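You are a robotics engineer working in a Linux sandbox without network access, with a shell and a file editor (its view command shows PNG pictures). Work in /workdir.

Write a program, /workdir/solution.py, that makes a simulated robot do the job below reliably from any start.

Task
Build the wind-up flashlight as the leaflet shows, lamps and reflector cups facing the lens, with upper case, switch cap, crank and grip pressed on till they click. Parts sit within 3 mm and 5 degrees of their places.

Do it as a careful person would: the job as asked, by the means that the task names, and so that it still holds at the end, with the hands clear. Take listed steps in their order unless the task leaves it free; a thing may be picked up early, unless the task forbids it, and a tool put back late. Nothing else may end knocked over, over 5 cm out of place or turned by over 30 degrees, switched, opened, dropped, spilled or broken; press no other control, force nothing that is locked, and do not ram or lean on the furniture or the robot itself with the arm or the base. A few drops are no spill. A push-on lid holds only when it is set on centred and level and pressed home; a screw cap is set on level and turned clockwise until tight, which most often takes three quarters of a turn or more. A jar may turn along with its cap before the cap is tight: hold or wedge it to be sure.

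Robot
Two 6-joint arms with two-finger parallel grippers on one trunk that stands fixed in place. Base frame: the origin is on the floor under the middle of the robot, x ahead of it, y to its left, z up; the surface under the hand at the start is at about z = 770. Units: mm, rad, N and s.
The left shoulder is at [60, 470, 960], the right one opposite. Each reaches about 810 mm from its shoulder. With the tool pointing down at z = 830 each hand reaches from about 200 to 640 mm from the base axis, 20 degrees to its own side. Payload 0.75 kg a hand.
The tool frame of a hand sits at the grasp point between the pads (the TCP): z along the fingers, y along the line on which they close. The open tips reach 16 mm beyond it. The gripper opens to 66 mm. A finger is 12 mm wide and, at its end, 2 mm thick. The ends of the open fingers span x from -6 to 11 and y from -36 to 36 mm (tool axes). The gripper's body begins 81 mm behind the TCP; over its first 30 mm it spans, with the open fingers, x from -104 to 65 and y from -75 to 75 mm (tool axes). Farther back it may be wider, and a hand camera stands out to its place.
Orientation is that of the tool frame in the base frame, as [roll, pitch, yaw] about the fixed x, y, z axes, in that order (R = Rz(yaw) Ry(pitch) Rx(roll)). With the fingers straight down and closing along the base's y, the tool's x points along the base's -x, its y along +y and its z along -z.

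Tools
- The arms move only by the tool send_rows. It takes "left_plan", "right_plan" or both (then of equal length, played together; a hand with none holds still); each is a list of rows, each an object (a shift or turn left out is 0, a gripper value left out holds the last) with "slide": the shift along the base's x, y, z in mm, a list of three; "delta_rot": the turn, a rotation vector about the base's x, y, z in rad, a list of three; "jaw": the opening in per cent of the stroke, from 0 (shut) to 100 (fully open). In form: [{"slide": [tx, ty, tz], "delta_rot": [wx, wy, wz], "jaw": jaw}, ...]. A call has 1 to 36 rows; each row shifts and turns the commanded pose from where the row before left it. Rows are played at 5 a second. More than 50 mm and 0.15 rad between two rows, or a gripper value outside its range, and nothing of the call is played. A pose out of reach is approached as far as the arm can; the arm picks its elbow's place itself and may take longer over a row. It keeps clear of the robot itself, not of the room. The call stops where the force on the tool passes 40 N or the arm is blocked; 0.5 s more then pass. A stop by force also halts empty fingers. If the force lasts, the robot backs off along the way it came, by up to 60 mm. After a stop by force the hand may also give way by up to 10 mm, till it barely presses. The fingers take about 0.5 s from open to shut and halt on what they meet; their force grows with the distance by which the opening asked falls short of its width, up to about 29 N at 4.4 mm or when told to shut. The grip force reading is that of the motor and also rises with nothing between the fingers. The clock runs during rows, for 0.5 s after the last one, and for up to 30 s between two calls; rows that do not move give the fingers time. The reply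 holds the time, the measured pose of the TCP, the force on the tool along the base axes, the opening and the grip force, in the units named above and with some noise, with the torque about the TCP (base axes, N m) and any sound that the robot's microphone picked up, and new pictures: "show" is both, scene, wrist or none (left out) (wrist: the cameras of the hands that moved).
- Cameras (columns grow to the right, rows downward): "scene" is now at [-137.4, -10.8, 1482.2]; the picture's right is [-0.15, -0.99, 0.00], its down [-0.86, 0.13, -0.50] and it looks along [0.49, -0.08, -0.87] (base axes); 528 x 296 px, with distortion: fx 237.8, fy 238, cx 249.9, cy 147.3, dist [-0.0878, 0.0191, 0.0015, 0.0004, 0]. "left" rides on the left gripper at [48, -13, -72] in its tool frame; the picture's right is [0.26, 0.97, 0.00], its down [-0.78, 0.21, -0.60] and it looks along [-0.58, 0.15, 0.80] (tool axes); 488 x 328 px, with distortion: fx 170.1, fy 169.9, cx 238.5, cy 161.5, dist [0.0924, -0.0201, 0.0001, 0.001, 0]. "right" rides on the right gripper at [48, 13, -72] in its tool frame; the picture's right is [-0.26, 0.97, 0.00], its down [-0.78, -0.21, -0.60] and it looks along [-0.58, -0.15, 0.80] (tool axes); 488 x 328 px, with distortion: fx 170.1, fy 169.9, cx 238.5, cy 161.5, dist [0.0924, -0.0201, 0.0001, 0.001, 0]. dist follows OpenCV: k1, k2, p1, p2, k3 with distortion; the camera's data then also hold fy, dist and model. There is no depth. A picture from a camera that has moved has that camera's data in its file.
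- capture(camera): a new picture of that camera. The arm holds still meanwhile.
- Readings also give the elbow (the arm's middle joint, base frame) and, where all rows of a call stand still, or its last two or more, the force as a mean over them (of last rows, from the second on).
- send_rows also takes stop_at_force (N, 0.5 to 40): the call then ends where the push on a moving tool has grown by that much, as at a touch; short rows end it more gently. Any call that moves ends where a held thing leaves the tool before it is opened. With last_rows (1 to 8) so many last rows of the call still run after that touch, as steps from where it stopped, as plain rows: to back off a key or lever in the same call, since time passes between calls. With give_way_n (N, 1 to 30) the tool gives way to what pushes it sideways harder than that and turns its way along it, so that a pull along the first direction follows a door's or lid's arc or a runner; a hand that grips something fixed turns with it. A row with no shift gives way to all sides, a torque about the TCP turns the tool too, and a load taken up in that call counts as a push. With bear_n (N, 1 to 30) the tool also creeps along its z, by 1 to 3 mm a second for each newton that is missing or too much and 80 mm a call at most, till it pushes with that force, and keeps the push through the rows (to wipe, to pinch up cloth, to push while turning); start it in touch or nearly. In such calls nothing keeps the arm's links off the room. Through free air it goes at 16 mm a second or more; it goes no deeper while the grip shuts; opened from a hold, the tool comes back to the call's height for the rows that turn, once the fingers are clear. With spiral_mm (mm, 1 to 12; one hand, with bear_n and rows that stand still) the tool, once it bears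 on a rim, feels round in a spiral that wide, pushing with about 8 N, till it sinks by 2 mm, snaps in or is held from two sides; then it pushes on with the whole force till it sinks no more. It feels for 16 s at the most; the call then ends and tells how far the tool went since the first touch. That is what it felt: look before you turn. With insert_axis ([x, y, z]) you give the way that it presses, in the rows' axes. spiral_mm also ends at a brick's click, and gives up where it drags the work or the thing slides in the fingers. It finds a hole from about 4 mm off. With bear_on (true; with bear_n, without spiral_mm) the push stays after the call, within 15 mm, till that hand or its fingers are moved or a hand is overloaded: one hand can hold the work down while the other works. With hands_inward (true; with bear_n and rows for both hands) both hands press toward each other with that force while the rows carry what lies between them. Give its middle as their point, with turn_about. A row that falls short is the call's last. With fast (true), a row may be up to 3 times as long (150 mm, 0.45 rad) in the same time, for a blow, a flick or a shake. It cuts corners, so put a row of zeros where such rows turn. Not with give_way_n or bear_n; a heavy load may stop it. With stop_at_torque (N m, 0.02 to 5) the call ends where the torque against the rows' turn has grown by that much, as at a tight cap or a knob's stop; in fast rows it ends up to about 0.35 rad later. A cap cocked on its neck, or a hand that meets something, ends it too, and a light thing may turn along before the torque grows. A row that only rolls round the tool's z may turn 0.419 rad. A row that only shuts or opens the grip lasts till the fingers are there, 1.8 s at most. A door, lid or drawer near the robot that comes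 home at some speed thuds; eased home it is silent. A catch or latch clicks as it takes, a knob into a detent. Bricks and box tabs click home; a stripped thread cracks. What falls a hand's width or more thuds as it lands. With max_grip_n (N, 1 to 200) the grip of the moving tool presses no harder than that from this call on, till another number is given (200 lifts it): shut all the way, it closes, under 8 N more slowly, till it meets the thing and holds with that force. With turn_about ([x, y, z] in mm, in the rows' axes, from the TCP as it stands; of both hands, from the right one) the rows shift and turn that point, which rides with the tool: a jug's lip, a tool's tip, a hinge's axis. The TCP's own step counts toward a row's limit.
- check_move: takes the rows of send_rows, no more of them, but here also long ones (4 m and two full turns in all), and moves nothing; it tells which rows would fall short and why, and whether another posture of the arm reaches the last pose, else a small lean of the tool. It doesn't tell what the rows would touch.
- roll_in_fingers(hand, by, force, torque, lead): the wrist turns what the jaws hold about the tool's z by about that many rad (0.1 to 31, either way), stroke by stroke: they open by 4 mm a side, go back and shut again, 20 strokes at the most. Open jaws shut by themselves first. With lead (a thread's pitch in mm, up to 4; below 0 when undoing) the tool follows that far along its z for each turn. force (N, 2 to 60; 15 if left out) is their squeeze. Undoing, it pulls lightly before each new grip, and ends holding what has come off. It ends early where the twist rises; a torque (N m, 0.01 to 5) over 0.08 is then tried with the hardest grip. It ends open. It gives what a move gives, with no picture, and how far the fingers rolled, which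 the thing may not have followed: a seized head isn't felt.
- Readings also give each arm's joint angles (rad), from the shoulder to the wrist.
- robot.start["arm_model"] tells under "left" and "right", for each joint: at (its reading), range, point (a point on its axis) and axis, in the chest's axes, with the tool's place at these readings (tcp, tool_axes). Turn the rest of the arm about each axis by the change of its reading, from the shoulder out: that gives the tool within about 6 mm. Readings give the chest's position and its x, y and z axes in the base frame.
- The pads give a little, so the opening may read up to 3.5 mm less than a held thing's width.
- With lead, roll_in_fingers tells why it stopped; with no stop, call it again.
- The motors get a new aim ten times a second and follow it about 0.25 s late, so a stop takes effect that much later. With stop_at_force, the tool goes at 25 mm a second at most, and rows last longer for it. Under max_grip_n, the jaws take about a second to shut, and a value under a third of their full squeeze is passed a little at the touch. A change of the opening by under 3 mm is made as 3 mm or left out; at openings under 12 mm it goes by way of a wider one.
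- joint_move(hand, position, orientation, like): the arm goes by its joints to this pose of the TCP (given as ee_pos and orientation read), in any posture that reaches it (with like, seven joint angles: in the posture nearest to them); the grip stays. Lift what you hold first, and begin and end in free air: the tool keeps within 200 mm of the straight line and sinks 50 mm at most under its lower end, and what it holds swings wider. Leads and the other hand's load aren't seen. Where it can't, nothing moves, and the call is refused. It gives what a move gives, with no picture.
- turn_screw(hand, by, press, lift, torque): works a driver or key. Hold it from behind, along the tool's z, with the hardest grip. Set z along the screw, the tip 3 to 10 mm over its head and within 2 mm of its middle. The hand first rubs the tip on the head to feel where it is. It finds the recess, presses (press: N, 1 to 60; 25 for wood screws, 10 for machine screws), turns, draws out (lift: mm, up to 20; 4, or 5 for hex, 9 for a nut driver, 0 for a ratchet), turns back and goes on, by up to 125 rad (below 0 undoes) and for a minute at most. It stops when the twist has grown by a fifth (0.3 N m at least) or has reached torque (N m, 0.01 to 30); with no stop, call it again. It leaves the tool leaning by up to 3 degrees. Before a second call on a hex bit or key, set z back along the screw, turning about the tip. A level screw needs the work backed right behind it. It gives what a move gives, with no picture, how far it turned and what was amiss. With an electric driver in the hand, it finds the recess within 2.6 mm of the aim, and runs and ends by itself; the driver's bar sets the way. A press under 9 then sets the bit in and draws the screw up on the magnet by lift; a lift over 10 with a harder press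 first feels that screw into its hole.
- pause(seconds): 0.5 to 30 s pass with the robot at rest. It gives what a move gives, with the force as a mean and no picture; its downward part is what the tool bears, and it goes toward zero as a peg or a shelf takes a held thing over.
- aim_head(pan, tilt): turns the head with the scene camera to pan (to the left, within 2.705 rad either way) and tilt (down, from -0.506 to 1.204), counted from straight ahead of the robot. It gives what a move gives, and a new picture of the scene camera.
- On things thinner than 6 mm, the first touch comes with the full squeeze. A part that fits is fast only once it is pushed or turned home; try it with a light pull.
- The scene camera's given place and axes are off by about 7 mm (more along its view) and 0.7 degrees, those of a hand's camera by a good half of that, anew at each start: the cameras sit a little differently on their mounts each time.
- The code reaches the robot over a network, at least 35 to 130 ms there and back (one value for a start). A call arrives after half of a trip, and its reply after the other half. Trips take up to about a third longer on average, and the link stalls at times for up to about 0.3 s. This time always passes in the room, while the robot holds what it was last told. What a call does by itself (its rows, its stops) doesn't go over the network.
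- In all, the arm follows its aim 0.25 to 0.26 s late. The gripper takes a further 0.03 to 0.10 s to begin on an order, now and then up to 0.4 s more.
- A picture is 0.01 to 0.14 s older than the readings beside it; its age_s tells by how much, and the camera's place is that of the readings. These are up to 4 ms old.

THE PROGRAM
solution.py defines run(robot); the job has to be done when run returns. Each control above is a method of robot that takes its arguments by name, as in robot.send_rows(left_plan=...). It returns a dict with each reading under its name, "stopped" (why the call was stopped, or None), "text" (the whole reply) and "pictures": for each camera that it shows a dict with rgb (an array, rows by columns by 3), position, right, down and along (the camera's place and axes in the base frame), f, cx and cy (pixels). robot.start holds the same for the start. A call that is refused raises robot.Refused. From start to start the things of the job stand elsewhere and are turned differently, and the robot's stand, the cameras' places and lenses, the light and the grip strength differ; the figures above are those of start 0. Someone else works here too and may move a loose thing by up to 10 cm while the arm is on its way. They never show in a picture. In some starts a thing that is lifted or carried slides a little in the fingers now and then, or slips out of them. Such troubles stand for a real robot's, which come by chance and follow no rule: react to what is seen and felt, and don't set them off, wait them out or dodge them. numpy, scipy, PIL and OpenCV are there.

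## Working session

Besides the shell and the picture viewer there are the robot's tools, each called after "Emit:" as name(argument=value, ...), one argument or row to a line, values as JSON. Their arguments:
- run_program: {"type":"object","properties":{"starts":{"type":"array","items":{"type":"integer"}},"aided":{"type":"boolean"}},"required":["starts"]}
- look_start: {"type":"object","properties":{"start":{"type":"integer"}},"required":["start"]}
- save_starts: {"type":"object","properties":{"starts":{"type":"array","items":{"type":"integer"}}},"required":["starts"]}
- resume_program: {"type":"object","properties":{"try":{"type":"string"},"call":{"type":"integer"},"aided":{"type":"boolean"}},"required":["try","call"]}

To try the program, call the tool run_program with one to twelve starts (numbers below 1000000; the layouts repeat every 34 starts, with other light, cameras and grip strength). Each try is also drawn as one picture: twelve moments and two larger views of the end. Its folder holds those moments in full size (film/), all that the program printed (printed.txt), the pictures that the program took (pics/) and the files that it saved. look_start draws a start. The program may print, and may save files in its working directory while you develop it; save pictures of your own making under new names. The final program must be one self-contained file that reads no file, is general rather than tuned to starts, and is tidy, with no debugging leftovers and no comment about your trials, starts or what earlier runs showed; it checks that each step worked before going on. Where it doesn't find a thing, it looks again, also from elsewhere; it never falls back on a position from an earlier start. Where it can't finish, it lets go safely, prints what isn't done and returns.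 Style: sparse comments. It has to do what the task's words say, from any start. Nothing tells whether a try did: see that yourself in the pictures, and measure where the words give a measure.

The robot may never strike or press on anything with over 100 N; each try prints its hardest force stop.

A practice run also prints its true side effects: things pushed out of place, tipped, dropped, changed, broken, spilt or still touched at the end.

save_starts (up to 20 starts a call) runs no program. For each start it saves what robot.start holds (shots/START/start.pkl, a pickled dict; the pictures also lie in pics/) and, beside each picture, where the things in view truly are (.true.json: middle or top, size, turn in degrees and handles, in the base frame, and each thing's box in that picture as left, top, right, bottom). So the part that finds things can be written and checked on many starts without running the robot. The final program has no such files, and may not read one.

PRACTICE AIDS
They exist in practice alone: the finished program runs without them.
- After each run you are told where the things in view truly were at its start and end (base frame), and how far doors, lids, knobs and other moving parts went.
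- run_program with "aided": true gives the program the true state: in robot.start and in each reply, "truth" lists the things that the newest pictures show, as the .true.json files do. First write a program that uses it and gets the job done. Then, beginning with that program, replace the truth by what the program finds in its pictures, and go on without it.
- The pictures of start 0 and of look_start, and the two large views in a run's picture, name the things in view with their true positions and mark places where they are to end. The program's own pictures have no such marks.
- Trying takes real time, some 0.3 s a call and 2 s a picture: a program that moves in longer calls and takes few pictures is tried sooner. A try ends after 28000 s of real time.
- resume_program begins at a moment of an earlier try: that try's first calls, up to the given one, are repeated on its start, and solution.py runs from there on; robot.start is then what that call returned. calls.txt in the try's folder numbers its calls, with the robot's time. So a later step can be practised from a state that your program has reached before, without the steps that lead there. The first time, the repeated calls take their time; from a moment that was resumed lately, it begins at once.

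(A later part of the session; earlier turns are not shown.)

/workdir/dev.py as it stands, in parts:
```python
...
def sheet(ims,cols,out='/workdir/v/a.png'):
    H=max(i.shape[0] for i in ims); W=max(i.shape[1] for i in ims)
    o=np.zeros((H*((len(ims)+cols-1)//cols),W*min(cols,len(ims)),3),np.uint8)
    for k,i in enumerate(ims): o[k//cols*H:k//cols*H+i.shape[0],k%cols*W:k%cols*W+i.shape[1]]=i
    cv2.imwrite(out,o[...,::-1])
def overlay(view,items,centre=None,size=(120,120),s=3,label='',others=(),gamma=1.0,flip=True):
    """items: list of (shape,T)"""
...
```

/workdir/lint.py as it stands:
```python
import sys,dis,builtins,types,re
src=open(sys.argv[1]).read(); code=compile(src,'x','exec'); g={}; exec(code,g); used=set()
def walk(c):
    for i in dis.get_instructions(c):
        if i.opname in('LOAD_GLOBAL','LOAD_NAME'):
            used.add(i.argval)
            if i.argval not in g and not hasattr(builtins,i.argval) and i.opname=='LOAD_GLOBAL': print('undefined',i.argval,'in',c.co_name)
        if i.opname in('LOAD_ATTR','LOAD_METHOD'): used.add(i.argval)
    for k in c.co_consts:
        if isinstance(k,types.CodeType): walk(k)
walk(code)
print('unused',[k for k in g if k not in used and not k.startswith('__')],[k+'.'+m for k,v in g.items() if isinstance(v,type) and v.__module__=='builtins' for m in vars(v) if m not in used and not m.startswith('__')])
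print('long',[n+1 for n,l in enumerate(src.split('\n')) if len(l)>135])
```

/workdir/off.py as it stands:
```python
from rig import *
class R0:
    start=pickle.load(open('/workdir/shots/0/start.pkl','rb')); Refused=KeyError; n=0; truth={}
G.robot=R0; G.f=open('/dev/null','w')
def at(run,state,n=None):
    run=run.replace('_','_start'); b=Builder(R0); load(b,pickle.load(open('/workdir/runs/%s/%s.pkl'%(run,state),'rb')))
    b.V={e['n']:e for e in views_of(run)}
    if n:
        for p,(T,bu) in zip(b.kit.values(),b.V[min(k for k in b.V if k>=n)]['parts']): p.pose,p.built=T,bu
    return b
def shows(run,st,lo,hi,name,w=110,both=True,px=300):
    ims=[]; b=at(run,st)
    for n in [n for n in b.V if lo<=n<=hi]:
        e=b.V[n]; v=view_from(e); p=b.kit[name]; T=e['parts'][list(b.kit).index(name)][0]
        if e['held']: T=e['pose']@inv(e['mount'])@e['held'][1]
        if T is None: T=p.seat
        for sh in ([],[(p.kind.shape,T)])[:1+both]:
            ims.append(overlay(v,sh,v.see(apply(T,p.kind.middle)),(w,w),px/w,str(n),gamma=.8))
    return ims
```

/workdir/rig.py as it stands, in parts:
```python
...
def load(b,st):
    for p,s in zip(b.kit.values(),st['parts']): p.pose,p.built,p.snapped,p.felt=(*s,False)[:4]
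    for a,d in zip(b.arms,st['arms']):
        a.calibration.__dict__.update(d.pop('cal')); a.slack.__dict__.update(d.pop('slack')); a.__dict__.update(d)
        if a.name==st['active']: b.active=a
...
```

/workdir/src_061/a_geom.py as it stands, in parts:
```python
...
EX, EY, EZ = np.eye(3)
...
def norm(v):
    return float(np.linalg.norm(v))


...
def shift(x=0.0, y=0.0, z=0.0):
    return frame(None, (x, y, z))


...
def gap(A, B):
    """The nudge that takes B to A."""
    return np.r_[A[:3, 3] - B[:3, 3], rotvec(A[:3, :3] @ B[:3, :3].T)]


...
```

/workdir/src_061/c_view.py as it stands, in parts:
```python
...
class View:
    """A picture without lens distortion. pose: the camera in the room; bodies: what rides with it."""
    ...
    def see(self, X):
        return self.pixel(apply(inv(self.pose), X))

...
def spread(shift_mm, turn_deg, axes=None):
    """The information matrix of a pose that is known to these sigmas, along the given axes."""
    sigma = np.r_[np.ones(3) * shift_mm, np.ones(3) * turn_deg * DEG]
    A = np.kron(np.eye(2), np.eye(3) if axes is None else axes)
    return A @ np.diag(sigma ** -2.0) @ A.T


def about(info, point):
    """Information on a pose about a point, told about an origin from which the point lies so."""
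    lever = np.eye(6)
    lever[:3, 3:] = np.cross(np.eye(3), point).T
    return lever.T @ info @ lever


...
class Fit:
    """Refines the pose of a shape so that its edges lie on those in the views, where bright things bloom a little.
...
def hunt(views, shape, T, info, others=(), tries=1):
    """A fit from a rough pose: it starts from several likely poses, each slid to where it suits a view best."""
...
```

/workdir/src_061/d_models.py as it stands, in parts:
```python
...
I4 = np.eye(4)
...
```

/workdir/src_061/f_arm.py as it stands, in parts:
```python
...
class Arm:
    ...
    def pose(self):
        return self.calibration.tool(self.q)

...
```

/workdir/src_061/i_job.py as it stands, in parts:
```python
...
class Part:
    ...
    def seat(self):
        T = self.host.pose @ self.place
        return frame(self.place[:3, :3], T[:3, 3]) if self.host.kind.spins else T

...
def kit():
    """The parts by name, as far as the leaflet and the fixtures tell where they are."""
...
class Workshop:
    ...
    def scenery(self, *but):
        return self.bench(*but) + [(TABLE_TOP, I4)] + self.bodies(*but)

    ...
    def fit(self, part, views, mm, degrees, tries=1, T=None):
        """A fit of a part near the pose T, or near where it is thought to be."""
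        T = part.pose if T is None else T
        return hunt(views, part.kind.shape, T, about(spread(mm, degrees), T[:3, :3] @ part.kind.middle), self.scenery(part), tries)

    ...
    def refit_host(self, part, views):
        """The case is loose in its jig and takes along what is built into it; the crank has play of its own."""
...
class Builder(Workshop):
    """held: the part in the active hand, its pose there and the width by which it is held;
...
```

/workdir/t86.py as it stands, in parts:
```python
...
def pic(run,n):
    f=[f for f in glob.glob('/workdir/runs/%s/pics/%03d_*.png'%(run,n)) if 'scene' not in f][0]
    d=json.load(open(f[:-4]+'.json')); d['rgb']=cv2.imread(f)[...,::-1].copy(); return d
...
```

View /workdir/v/a.png

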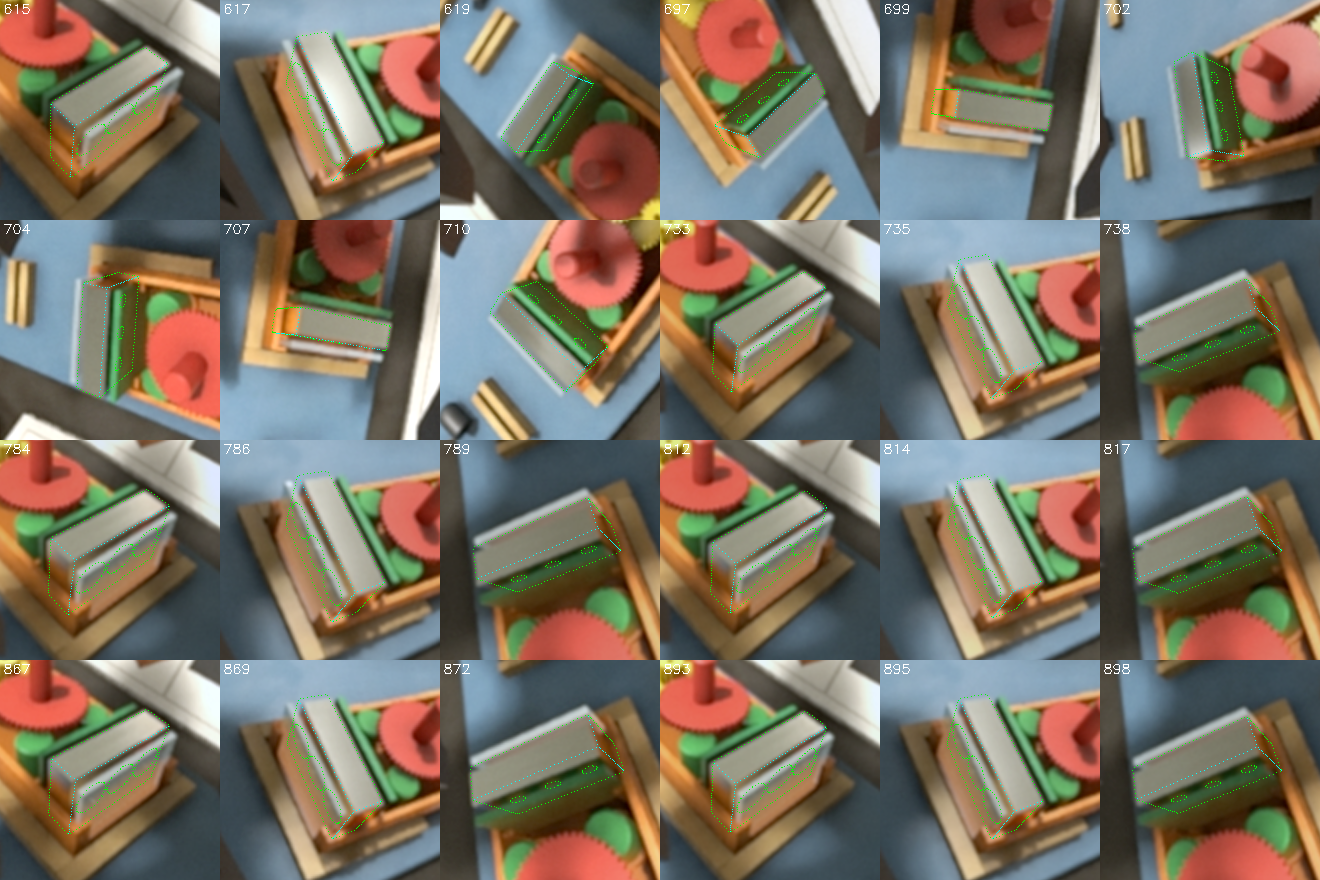

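```bash
cd /workdir; cat > t91.py <<'E'
from t86 import *
import sys
run=sys.argv[1]
b=Builder(R0)
for p in b.parts[:9]: p.pose=p.seat; p.built=True
case=b.kit['lower case']
for ns,info in pickle.load(open('v%s.pkl'%run[-3:],'rb')).items():
    V=[]
    for n,(T,g) in zip(ns,info):
        v=View(pic(run,n),g); v.pose=T; V.append(v)
    f=hunt(V,case.kind.shape,I4,spread([1.5,3,3],[5,1.5,1]),b.scenery(case),16)
    f2=hunt(V,case.kind.shape,I4,spread([3,3,3],[5,4,2]),b.scenery(case),32)
    f0=hunt(V,case.kind.shape,I4,spread([.6,.6,.25],[.3,.3,.6]),b.scenery(case))
    print(ns,'case level %.2f'%f0.support,'| free %.2f'%f.support,f1(gap(f.T,I4)*U),'| freer %.2f'%f2.support,f1(gap(f2.T,I4)*U))
    for name in 'drive gear','second cell','lamp board','reflector','lens':
        p=b.kit[name]; f=b.fit(p,V,[1.5,1.5,2.5],3,8); print('     %-12s %.2f'%(name,f.support),f1(gap(f.T@shift(*p.kind.middle),p.seat@shift(*p.kind.middle))*U))
E
python3 t91.py 061_start368; sed -n 1,86p src/d_models.py | grep -n -A22 "def lower_case"; grep -n "FIXTURES" -B1 -A6 src/d_models.py | head -50
```

```text
(615, 617, 619) case level 0.14 | free 0.14 -0.3,0.2,-0.7,0.3,-1.0,0.1 | freer 0.14 0.1,0.0,-0.5,-0.0,-0.8,0.2
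     drive gear   0.12 -0.9,0.8,1.2,0.0,-0.9,-0.0
     second cell  0.10 0.2,0.2,-0.4,-0.1,0.1,0.0
     lamp board   0.21 -1.6,-0.0,-1.7,-0.3,-1.4,0.3
     reflector    0.25 -1.7,-0.1,-0.1,-0.1,-0.1,-0.2
     lens         0.22 -1.8,0.1,-2.7,-0.0,-1.9,-0.2
(697, 699, 702) case level 0.17 | free 0.18 -0.3,0.1,0.1,0.5,-0.1,0.2 | freer 0.19 -0.2,0.1,0.3,0.6,-0.2,0.2
     drive gear   0.18 -0.1,0.4,0.6,-0.4,-0.2,-0.0
     second cell  0.13 -0.2,0.0,-0.3,-0.0,-0.1,0.0
     lamp board   0.13 -0.4,0.1,3.2,-0.6,-0.2,0.6
     reflector    0.21 -0.6,-0.2,3.3,-0.6,-1.2,-0.1
     lens         0.31 -0.4,-0.1,0.6,0.2,-0.2,0.3
(704, 707, 710) case level 0.19 | free 0.21 1.5,2.1,-2.3,3.6,-0.3,0.2 | freer 0.20 1.7,2.0,-2.1,3.4,-0.6,0.1
     drive gear   0.20 -0.3,0.2,-0.0,0.7,-0.9,-0.0
     second cell  0.15 -0.2,0.1,-0.6,-0.0,-0.0,0.0
     lamp board   0.16 -0.3,0.4,3.6,-0.4,0.3,0.6
     reflector    0.25 -0.6,-0.6,3.6,0.2,-0.3,0.5
     lens         0.45 -0.4,-0.2,0.1,0.1,-0.5,0.2
(733, 735, 738) case level 0.18 | free 0.18 -0.1,0.2,0.4,0.6,-0.2,-0.1 | freer 0.19 0.1,1.4,-1.1,2.0,-1.2,-0.3
     drive gear   0.17 -0.7,0.1,0.3,0.6,-0.4,0.0
     second cell  0.21 -0.5,0.2,-1.1,0.0,-0.3,-0.0
     lamp board   0.18 -0.8,0.4,-0.2,-0.2,0.1,0.5
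     reflector    0.23 0.3,-0.6,2.4,0.1,0.9,0.1
     lens         0.34 -0.7,-0.2,0.2,-0.0,-0.4,0.0
(784, 786, 789) case level 0.17 | free 0.20 -0.5,1.1,0.2,2.0,0.0,0.1 | freer 0.19 -0.2,1.8,-0.9,2.3,-1.0,-0.6
     drive gear   0.19 -1.0,0.2,0.7,0.8,-1.2,-0.0
     second cell  0.19 -0.4,0.3,-0.9,-0.1,-0.3,-0.0
     lamp board   0.19 -0.8,0.5,-0.1,-0.1,-0.2,0.4
     reflector    0.20 0.7,0.0,2.9,-0.1,0.7,-0.1
     lens         0.31 -0.3,-0.0,0.2,0.4,-0.1,0.2
(812, 814, 817) case level 0.16 | free 0.18 -0.3,0.6,0.5,1.0,-0.4,-0.3 | freer 0.18 -0.1,1.7,-1.0,2.3,-1.2,-0.6
     drive gear   0.19 -0.8,0.1,0.8,0.6,-0.3,-0.0
     second cell  0.20 -0.5,0.2,-0.8,-0.1,-0.4,-0.0
     lamp board   0.19 -0.8,0.5,-0.2,-0.1,-0.1,0.1
     reflector    0.21 0.8,-0.3,2.5,0.3,1.0,0.2
     lens         0.31 -0.3,-0.1,0.2,0.2,-0.1,0.1
(867, 869, 872) case level 0.17 | free 0.19 -0.4,0.8,0.4,1.5,0.0,0.0 | freer 0.19 0.5,1.0,0.4,1.9,0.5,0.2
     drive gear   0.19 -1.1,0.2,1.1,0.4,-0.8,-0.0
     second cell  0.19 -0.7,0.4,-0.8,-0.1,-0.4,-0.0
     lamp board   0.18 -1.1,0.6,-0.2,-0.1,-0.3,0.1
     reflector    0.20 0.4,0.3,2.5,-0.2,1.0,-0.1
     lens         0.33 -0.5,0.2,0.1,0.3,-0.3,0.2
(893, 895, 898) case level 0.18 | free 0.18 -0.0,0.6,0.5,0.9,-0.2,-0.2 | freer 0.19 -0.1,1.6,-0.8,2.1,-1.2,-0.7
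     drive gear   0.19 -1.0,0.2,0.9,0.7,-0.6,-0.0
     second cell  0.18 -0.6,0.1,-0.7,-0.0,-0.4,-0.0
     lamp board   0.19 -1.0,0.6,-0.3,-0.1,-0.3,-0.1
     reflector    0.21 0.6,0.1,2.6,0.1,1.0,0.1
     lens         0.30 -0.4,-0.0,0.2,0.1,-0.3,0.1
48:def lower_case():
49-    pieces = [box((-75, 75), (-28, 28), (0, FLOOR), ORANGE), box((-75, -72), (-28, 28), (0, WALL), ORANGE),
50-              rod(14.2, (FLOOR, 8.3), ORANGE, (-52, 0), 12.4)]
51-    for s in (-1, 1):
52-        pieces += [box((-75, 75), (s * 28, s * 25), (0, WALL), ORANGE), rod(9.5, (FLOOR, 8.3), ORANGE, (34.1, s * 15.2), 7.9)]
53-        pieces += [box(x, (s * 20.7, s * 27), (FLOOR, 17.6), ORANGE)
54-                   for x in ((46.3, 48.3), (52.3, 54.3), (67.3, 69.2), (73.2, 75))]
55-    for x, shoulder_z, top in POSTS:
56-        pieces += [rod(3.5, (FLOOR, shoulder_z), ORANGE, (x, 0)), rod(1.3, (shoulder_z, top), STEEL, (x, 0))]
57-    return pieces
58-
59-
60-def fixtures():
61-    pieces = [box(MAT_X, MAT_Y, (-MAT_THICK, 0), MAT), box((138.5, 146.5), (-122, -98), (0, 7.8), WOOD)]
62-    for s in (-1, 1):
63-        pieces += [box((s * 75.9, s * 83.8), (-36.8, 36.8), (0, 6.3), WOOD)]
64-        pieces += [box((s * 20, s * 83.8), (t * 28.9, t * 36.8), (0, 6.3), WOOD) for t in (-1, 1)]
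65-        pieces += [box((x + s * 1.9, x + s * 7), (-20, 20), (0, 8.5), WOOD) for x in HOLDERS]
66-    return pieces
67-
68-
69-FIXTURES, BENCH = Shape(fixtures(), 3.0), Shape(fixtures() + lower_case(), 3.0)
70-TABLE_TOP = Shape([box((-900, 900), (-300, 600), (-40, -MAT_THICK), TABLE)], 1000)
68-
69:FIXTURES, BENCH = Shape(fixtures(), 3.0), Shape(fixtures() + lower_case(), 3.0)
70-TABLE_TOP = Shape([box((-900, 900), (-300, 600), (-40, -MAT_THICK), TABLE)], 1000)
71-I4 = np.eye(4)
72-BATTERY_BOX = Shape([box((-48, 48), (-38, 38), (-MAT_THICK, 35), VOID)], 1000)
73-KEEP_OUT = [(BATTERY_BOX, frame(rot(EZ * 9 * DEG), (205, 138, 0))), (BATTERY_BOX, frame(rot(EZ * -5 * DEG), (350, 122, 0))),
74-            (Shape([box((-535, -376), (-178, -102), (-MAT_THICK, 48), VOID)], 1000), I4)]
75-
```

```bash
cd /workdir; cat > t92.py <<'E'
from t86 import *
import sys
run=sys.argv[1]
b=Builder(R0)
ims=[]
for ns,info in pickle.load(open('v%s.pkl'%run[-3:],'rb')).items():
    b.kit['lower case'].pose=I4
    for p in b.parts[:9]: p.pose=p.seat; p.built=True
    V=[]
    for n,(T,g) in zip(ns,info):
        v=View(pic(run,n),g); v.pose=T; V.append(v)
    p=b.kit['reflector']; b.refit_host(p,V); res=[]
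    for name in 'lamp board','lens':
        q=b.kit[name]; q.pose=b.fit(q,V,[1,1,2],2,4).T
    for dx in -1.5,0,1.5:
        for dz in 0,1.5,3:
            T=shift(dx,0,dz)@p.seat
            f=Fit(V,p.kind.shape,T,about(spread([.8,.8,1.5],2.5),p.kind.middle),b.scenery(p),(2,1.5,1.5))
            res.append((f.support,f.count,gap(f.T@shift(*p.kind.middle),p.seat@shift(*p.kind.middle))*U,f))
    res.sort(key=lambda r:-r[0]); print(ns,'case',f1(b.case.pose[:3,3]))
    last=[]
    for s,c,d,f in res:
        if all(norm(d[:3]-e)>0.9 for e in last): print('    %.3f n%d'%(s,c),f1(d)); last.append(d[:3])
    if ns[0] in (615,784,867):
        for n,v in zip(ns,V): ims.append(overlay(v,[(p.kind.shape,res[0][3].T)],v.see(p.centre+10*EZ),(80,80),5.4,str(n),gamma=.8))
sheet(ims,3,'v/a.png')
E
python3 t92.py 061_start368
```

```text
(615, 617, 619) case -0.2,0.1,-0.0
    0.263 n234 -1.0,-0.0,0.0,0.4,-1.9,0.4
    0.242 n302 -1.6,0.0,0.7,0.0,0.2,-0.5
    0.178 n241 0.1,-0.2,2.2,0.7,0.3,0.4
    0.111 n247 1.6,-0.1,0.3,0.2,0.8,-0.2
(697, 699, 702) case -0.3,0.0,0.0
    0.213 n224 -0.3,-0.1,3.0,-0.4,-1.2,-0.3
    0.213 n224 -1.0,-0.4,3.6,-0.4,0.7,-0.1
    0.197 n219 -1.1,0.5,1.4,0.0,0.9,0.1
    0.133 n222 1.4,0.2,1.9,0.3,-0.1,-0.7
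    0.131 n227 1.4,-0.1,2.9,-0.4,-0.1,-0.1
    0.114 n220 1.4,0.5,1.0,-0.5,-0.2,0.0
(704, 707, 710) case -0.2,0.1,0.1
    0.273 n209 -1.1,0.8,0.6,-0.3,0.6,0.3
    0.255 n245 -0.8,-0.6,3.8,0.2,1.1,0.3
    0.219 n251 -0.1,-0.5,3.1,-0.0,-0.5,-0.0
    0.183 n236 1.7,0.4,1.0,-0.2,0.8,0.1
    0.139 n240 1.2,0.2,2.2,-0.3,-0.4,0.1
(733, 735, 738) case -0.0,0.0,0.0
    0.241 n257 -1.3,0.5,-0.1,-0.1,1.0,0.3
    0.228 n259 0.3,-0.2,2.2,0.0,0.9,0.3
    0.164 n327 -0.7,-0.0,4.3,0.1,1.3,0.4
    0.097 n269 1.8,0.4,0.1,-0.1,0.7,0.1
(784, 786, 789) case -0.1,0.2,0.0
    0.245 n271 -0.7,0.5,0.3,0.6,-1.1,-0.5
    0.164 n374 -1.5,0.3,2.6,0.2,-0.2,0.6
    0.157 n302 0.6,-0.1,3.1,-0.3,1.5,-0.0
    0.091 n289 2.1,0.2,0.3,0.3,1.2,0.3
(812, 814, 817) case -0.2,0.2,0.0
    0.272 n260 -0.2,0.1,0.3,0.4,0.0,0.4
    0.194 n326 -1.1,0.3,1.0,-1.2,1.1,-1.0
    0.183 n292 0.8,-0.1,2.7,0.2,2.0,0.4
    0.166 n381 -1.2,-0.0,2.5,0.5,0.0,0.5
    0.099 n278 2.1,0.1,0.4,0.0,1.7,0.3
(867, 869, 872) case -0.1,0.2,-0.0
    0.230 n271 -1.3,0.4,0.1,0.1,1.0,-0.1
    0.177 n309 0.4,0.2,2.8,-0.2,1.4,0.1
    0.155 n367 -1.4,0.3,2.9,-0.2,-0.1,1.0
    0.073 n292 1.9,0.3,0.2,0.1,1.0,0.3
(893, 895, 898) case -0.1,0.2,0.0
    0.247 n255 -0.5,0.3,0.3,0.4,-0.6,0.3
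    0.173 n299 0.6,-0.0,2.8,0.1,1.7,0.3
    0.167 n364 -1.4,0.2,2.6,0.3,-0.4,0.5
    0.089 n285 2.0,0.2,0.3,0.0,1.2,0.3
```

View /workdir/v/a.png

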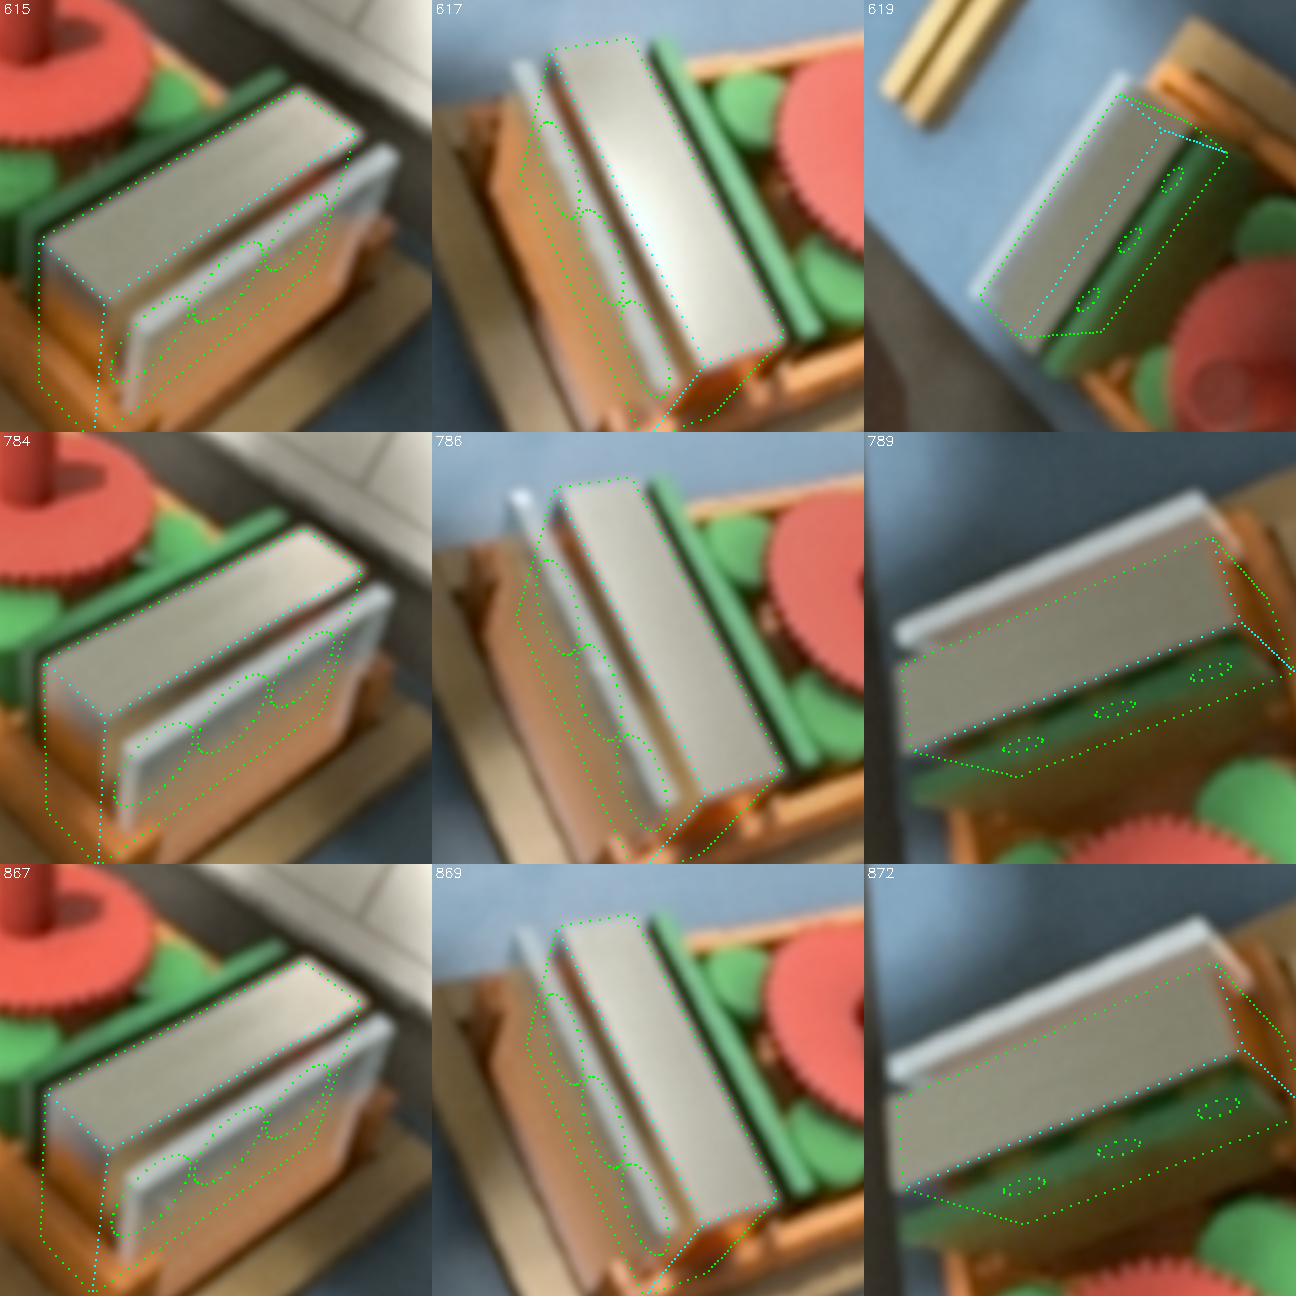

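```bash
cd /workdir; ls; wc -l src/*.py solution.py; cat mk.sh
```

```text
__pycache__
bench.pkl
boot.py
calib_bench.py
calib_bench2.py
calib_case.py
calib_finger.py
calib_parts.py
cand_060.py
cand_061.py
case_cal.pkl
crops.py
dev.py
e1.py
e10.py
e2.py
e3.py
e4.py
e5.py
e6.py
e7.py
e8.py
e9.py
ed.py
endpics.py
endtruth.py
final_045.py
final_052.py
findcase.py
fingers.pkl
hooktest.py
hooktest2.py
kin.py
kinfit.py
layouts.json
lib0.py
lint.py
log.txt
lq.sh
lv.py
mat.py
mk.sh
mont.py
off.py
ov0.png
ov1.png
ov2.png
ov3.png
ov4.png
ov5.png
pics
pm.py
probe.py
res176.py
revpics.py
rig.py
runs
safetest.py
sheet.py
shots
solution.py
src
src_032
src_035b
src_041
src_044
src_045
src_052
src_060
src_061
src_ctx13a
src_ctx6
src_old
start0
stub.py
t1.py
t10.py
t11.py
t12.py
t13.py
t14.py
t15.py
t16.py
t17.py
t18.py
t19.py
t2.py
t20.py
t21.py
t22.py
t23.py
t24.py
t25.py
t26.py
t27.py
t28.py
t29.py
t3.py
t30.py
t31.py
t32.py
t33.py
t34.py
t35.py
t36.py
t37.py
t38.py
t39.py
t4.py
t40.py
t41.py
t42.py
t43.py
t44.py
t45.py
t46.py
t47.py
t48.py
t49.py
t5.py
t50.py
t51.py
t52.py
t53.py
t54.py
t55.py
t56.py
t57.py
t58.py
t59.py
t6.py
t60.py
t61.py
t62.py
t63.py
t64.py
t65.py
t66.py
t67.py
t68.py
t69.py
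t7.py
t70.py
t71.py
t72.py
t73.py
t74.py
t75.py
t76.py
t77.py
t78.py
t79.py
t8.py
t80.py
t81.py
t82.py
t83.py
t84.py
t85.py
t86.py
t87.py
t88.py
t89.py
t8b.py
t9.py
t90.py
t91.py
t92.py
tab.py
up.py
v
v326.pkl
v368.pkl
views.pkl
xp.py
zoom.py
    84 src/a_geom.py
   128 src/b_shape.py
   293 src/c_view.py
   186 src/d_models.py
   128 src/e_kinematics.py
   235 src/f_arm.py
   268 src/g_plan.py
   256 src/h_search.py
   839 src/i_job.py
  2419 solution.py
  4836 total
cd /workdir; { echo '"""Builds the wind-up flashlight: it finds the parts by fitting solid models to the hand cameras'"'"' pictures,'; echo 'plans grasps and regrasps, sets each part in by sight and touch, and looks whether it sits before going on."""'; cat src/*.py; } > ${1:-solution.py}; python lint.py ${1:-solution.py}
```

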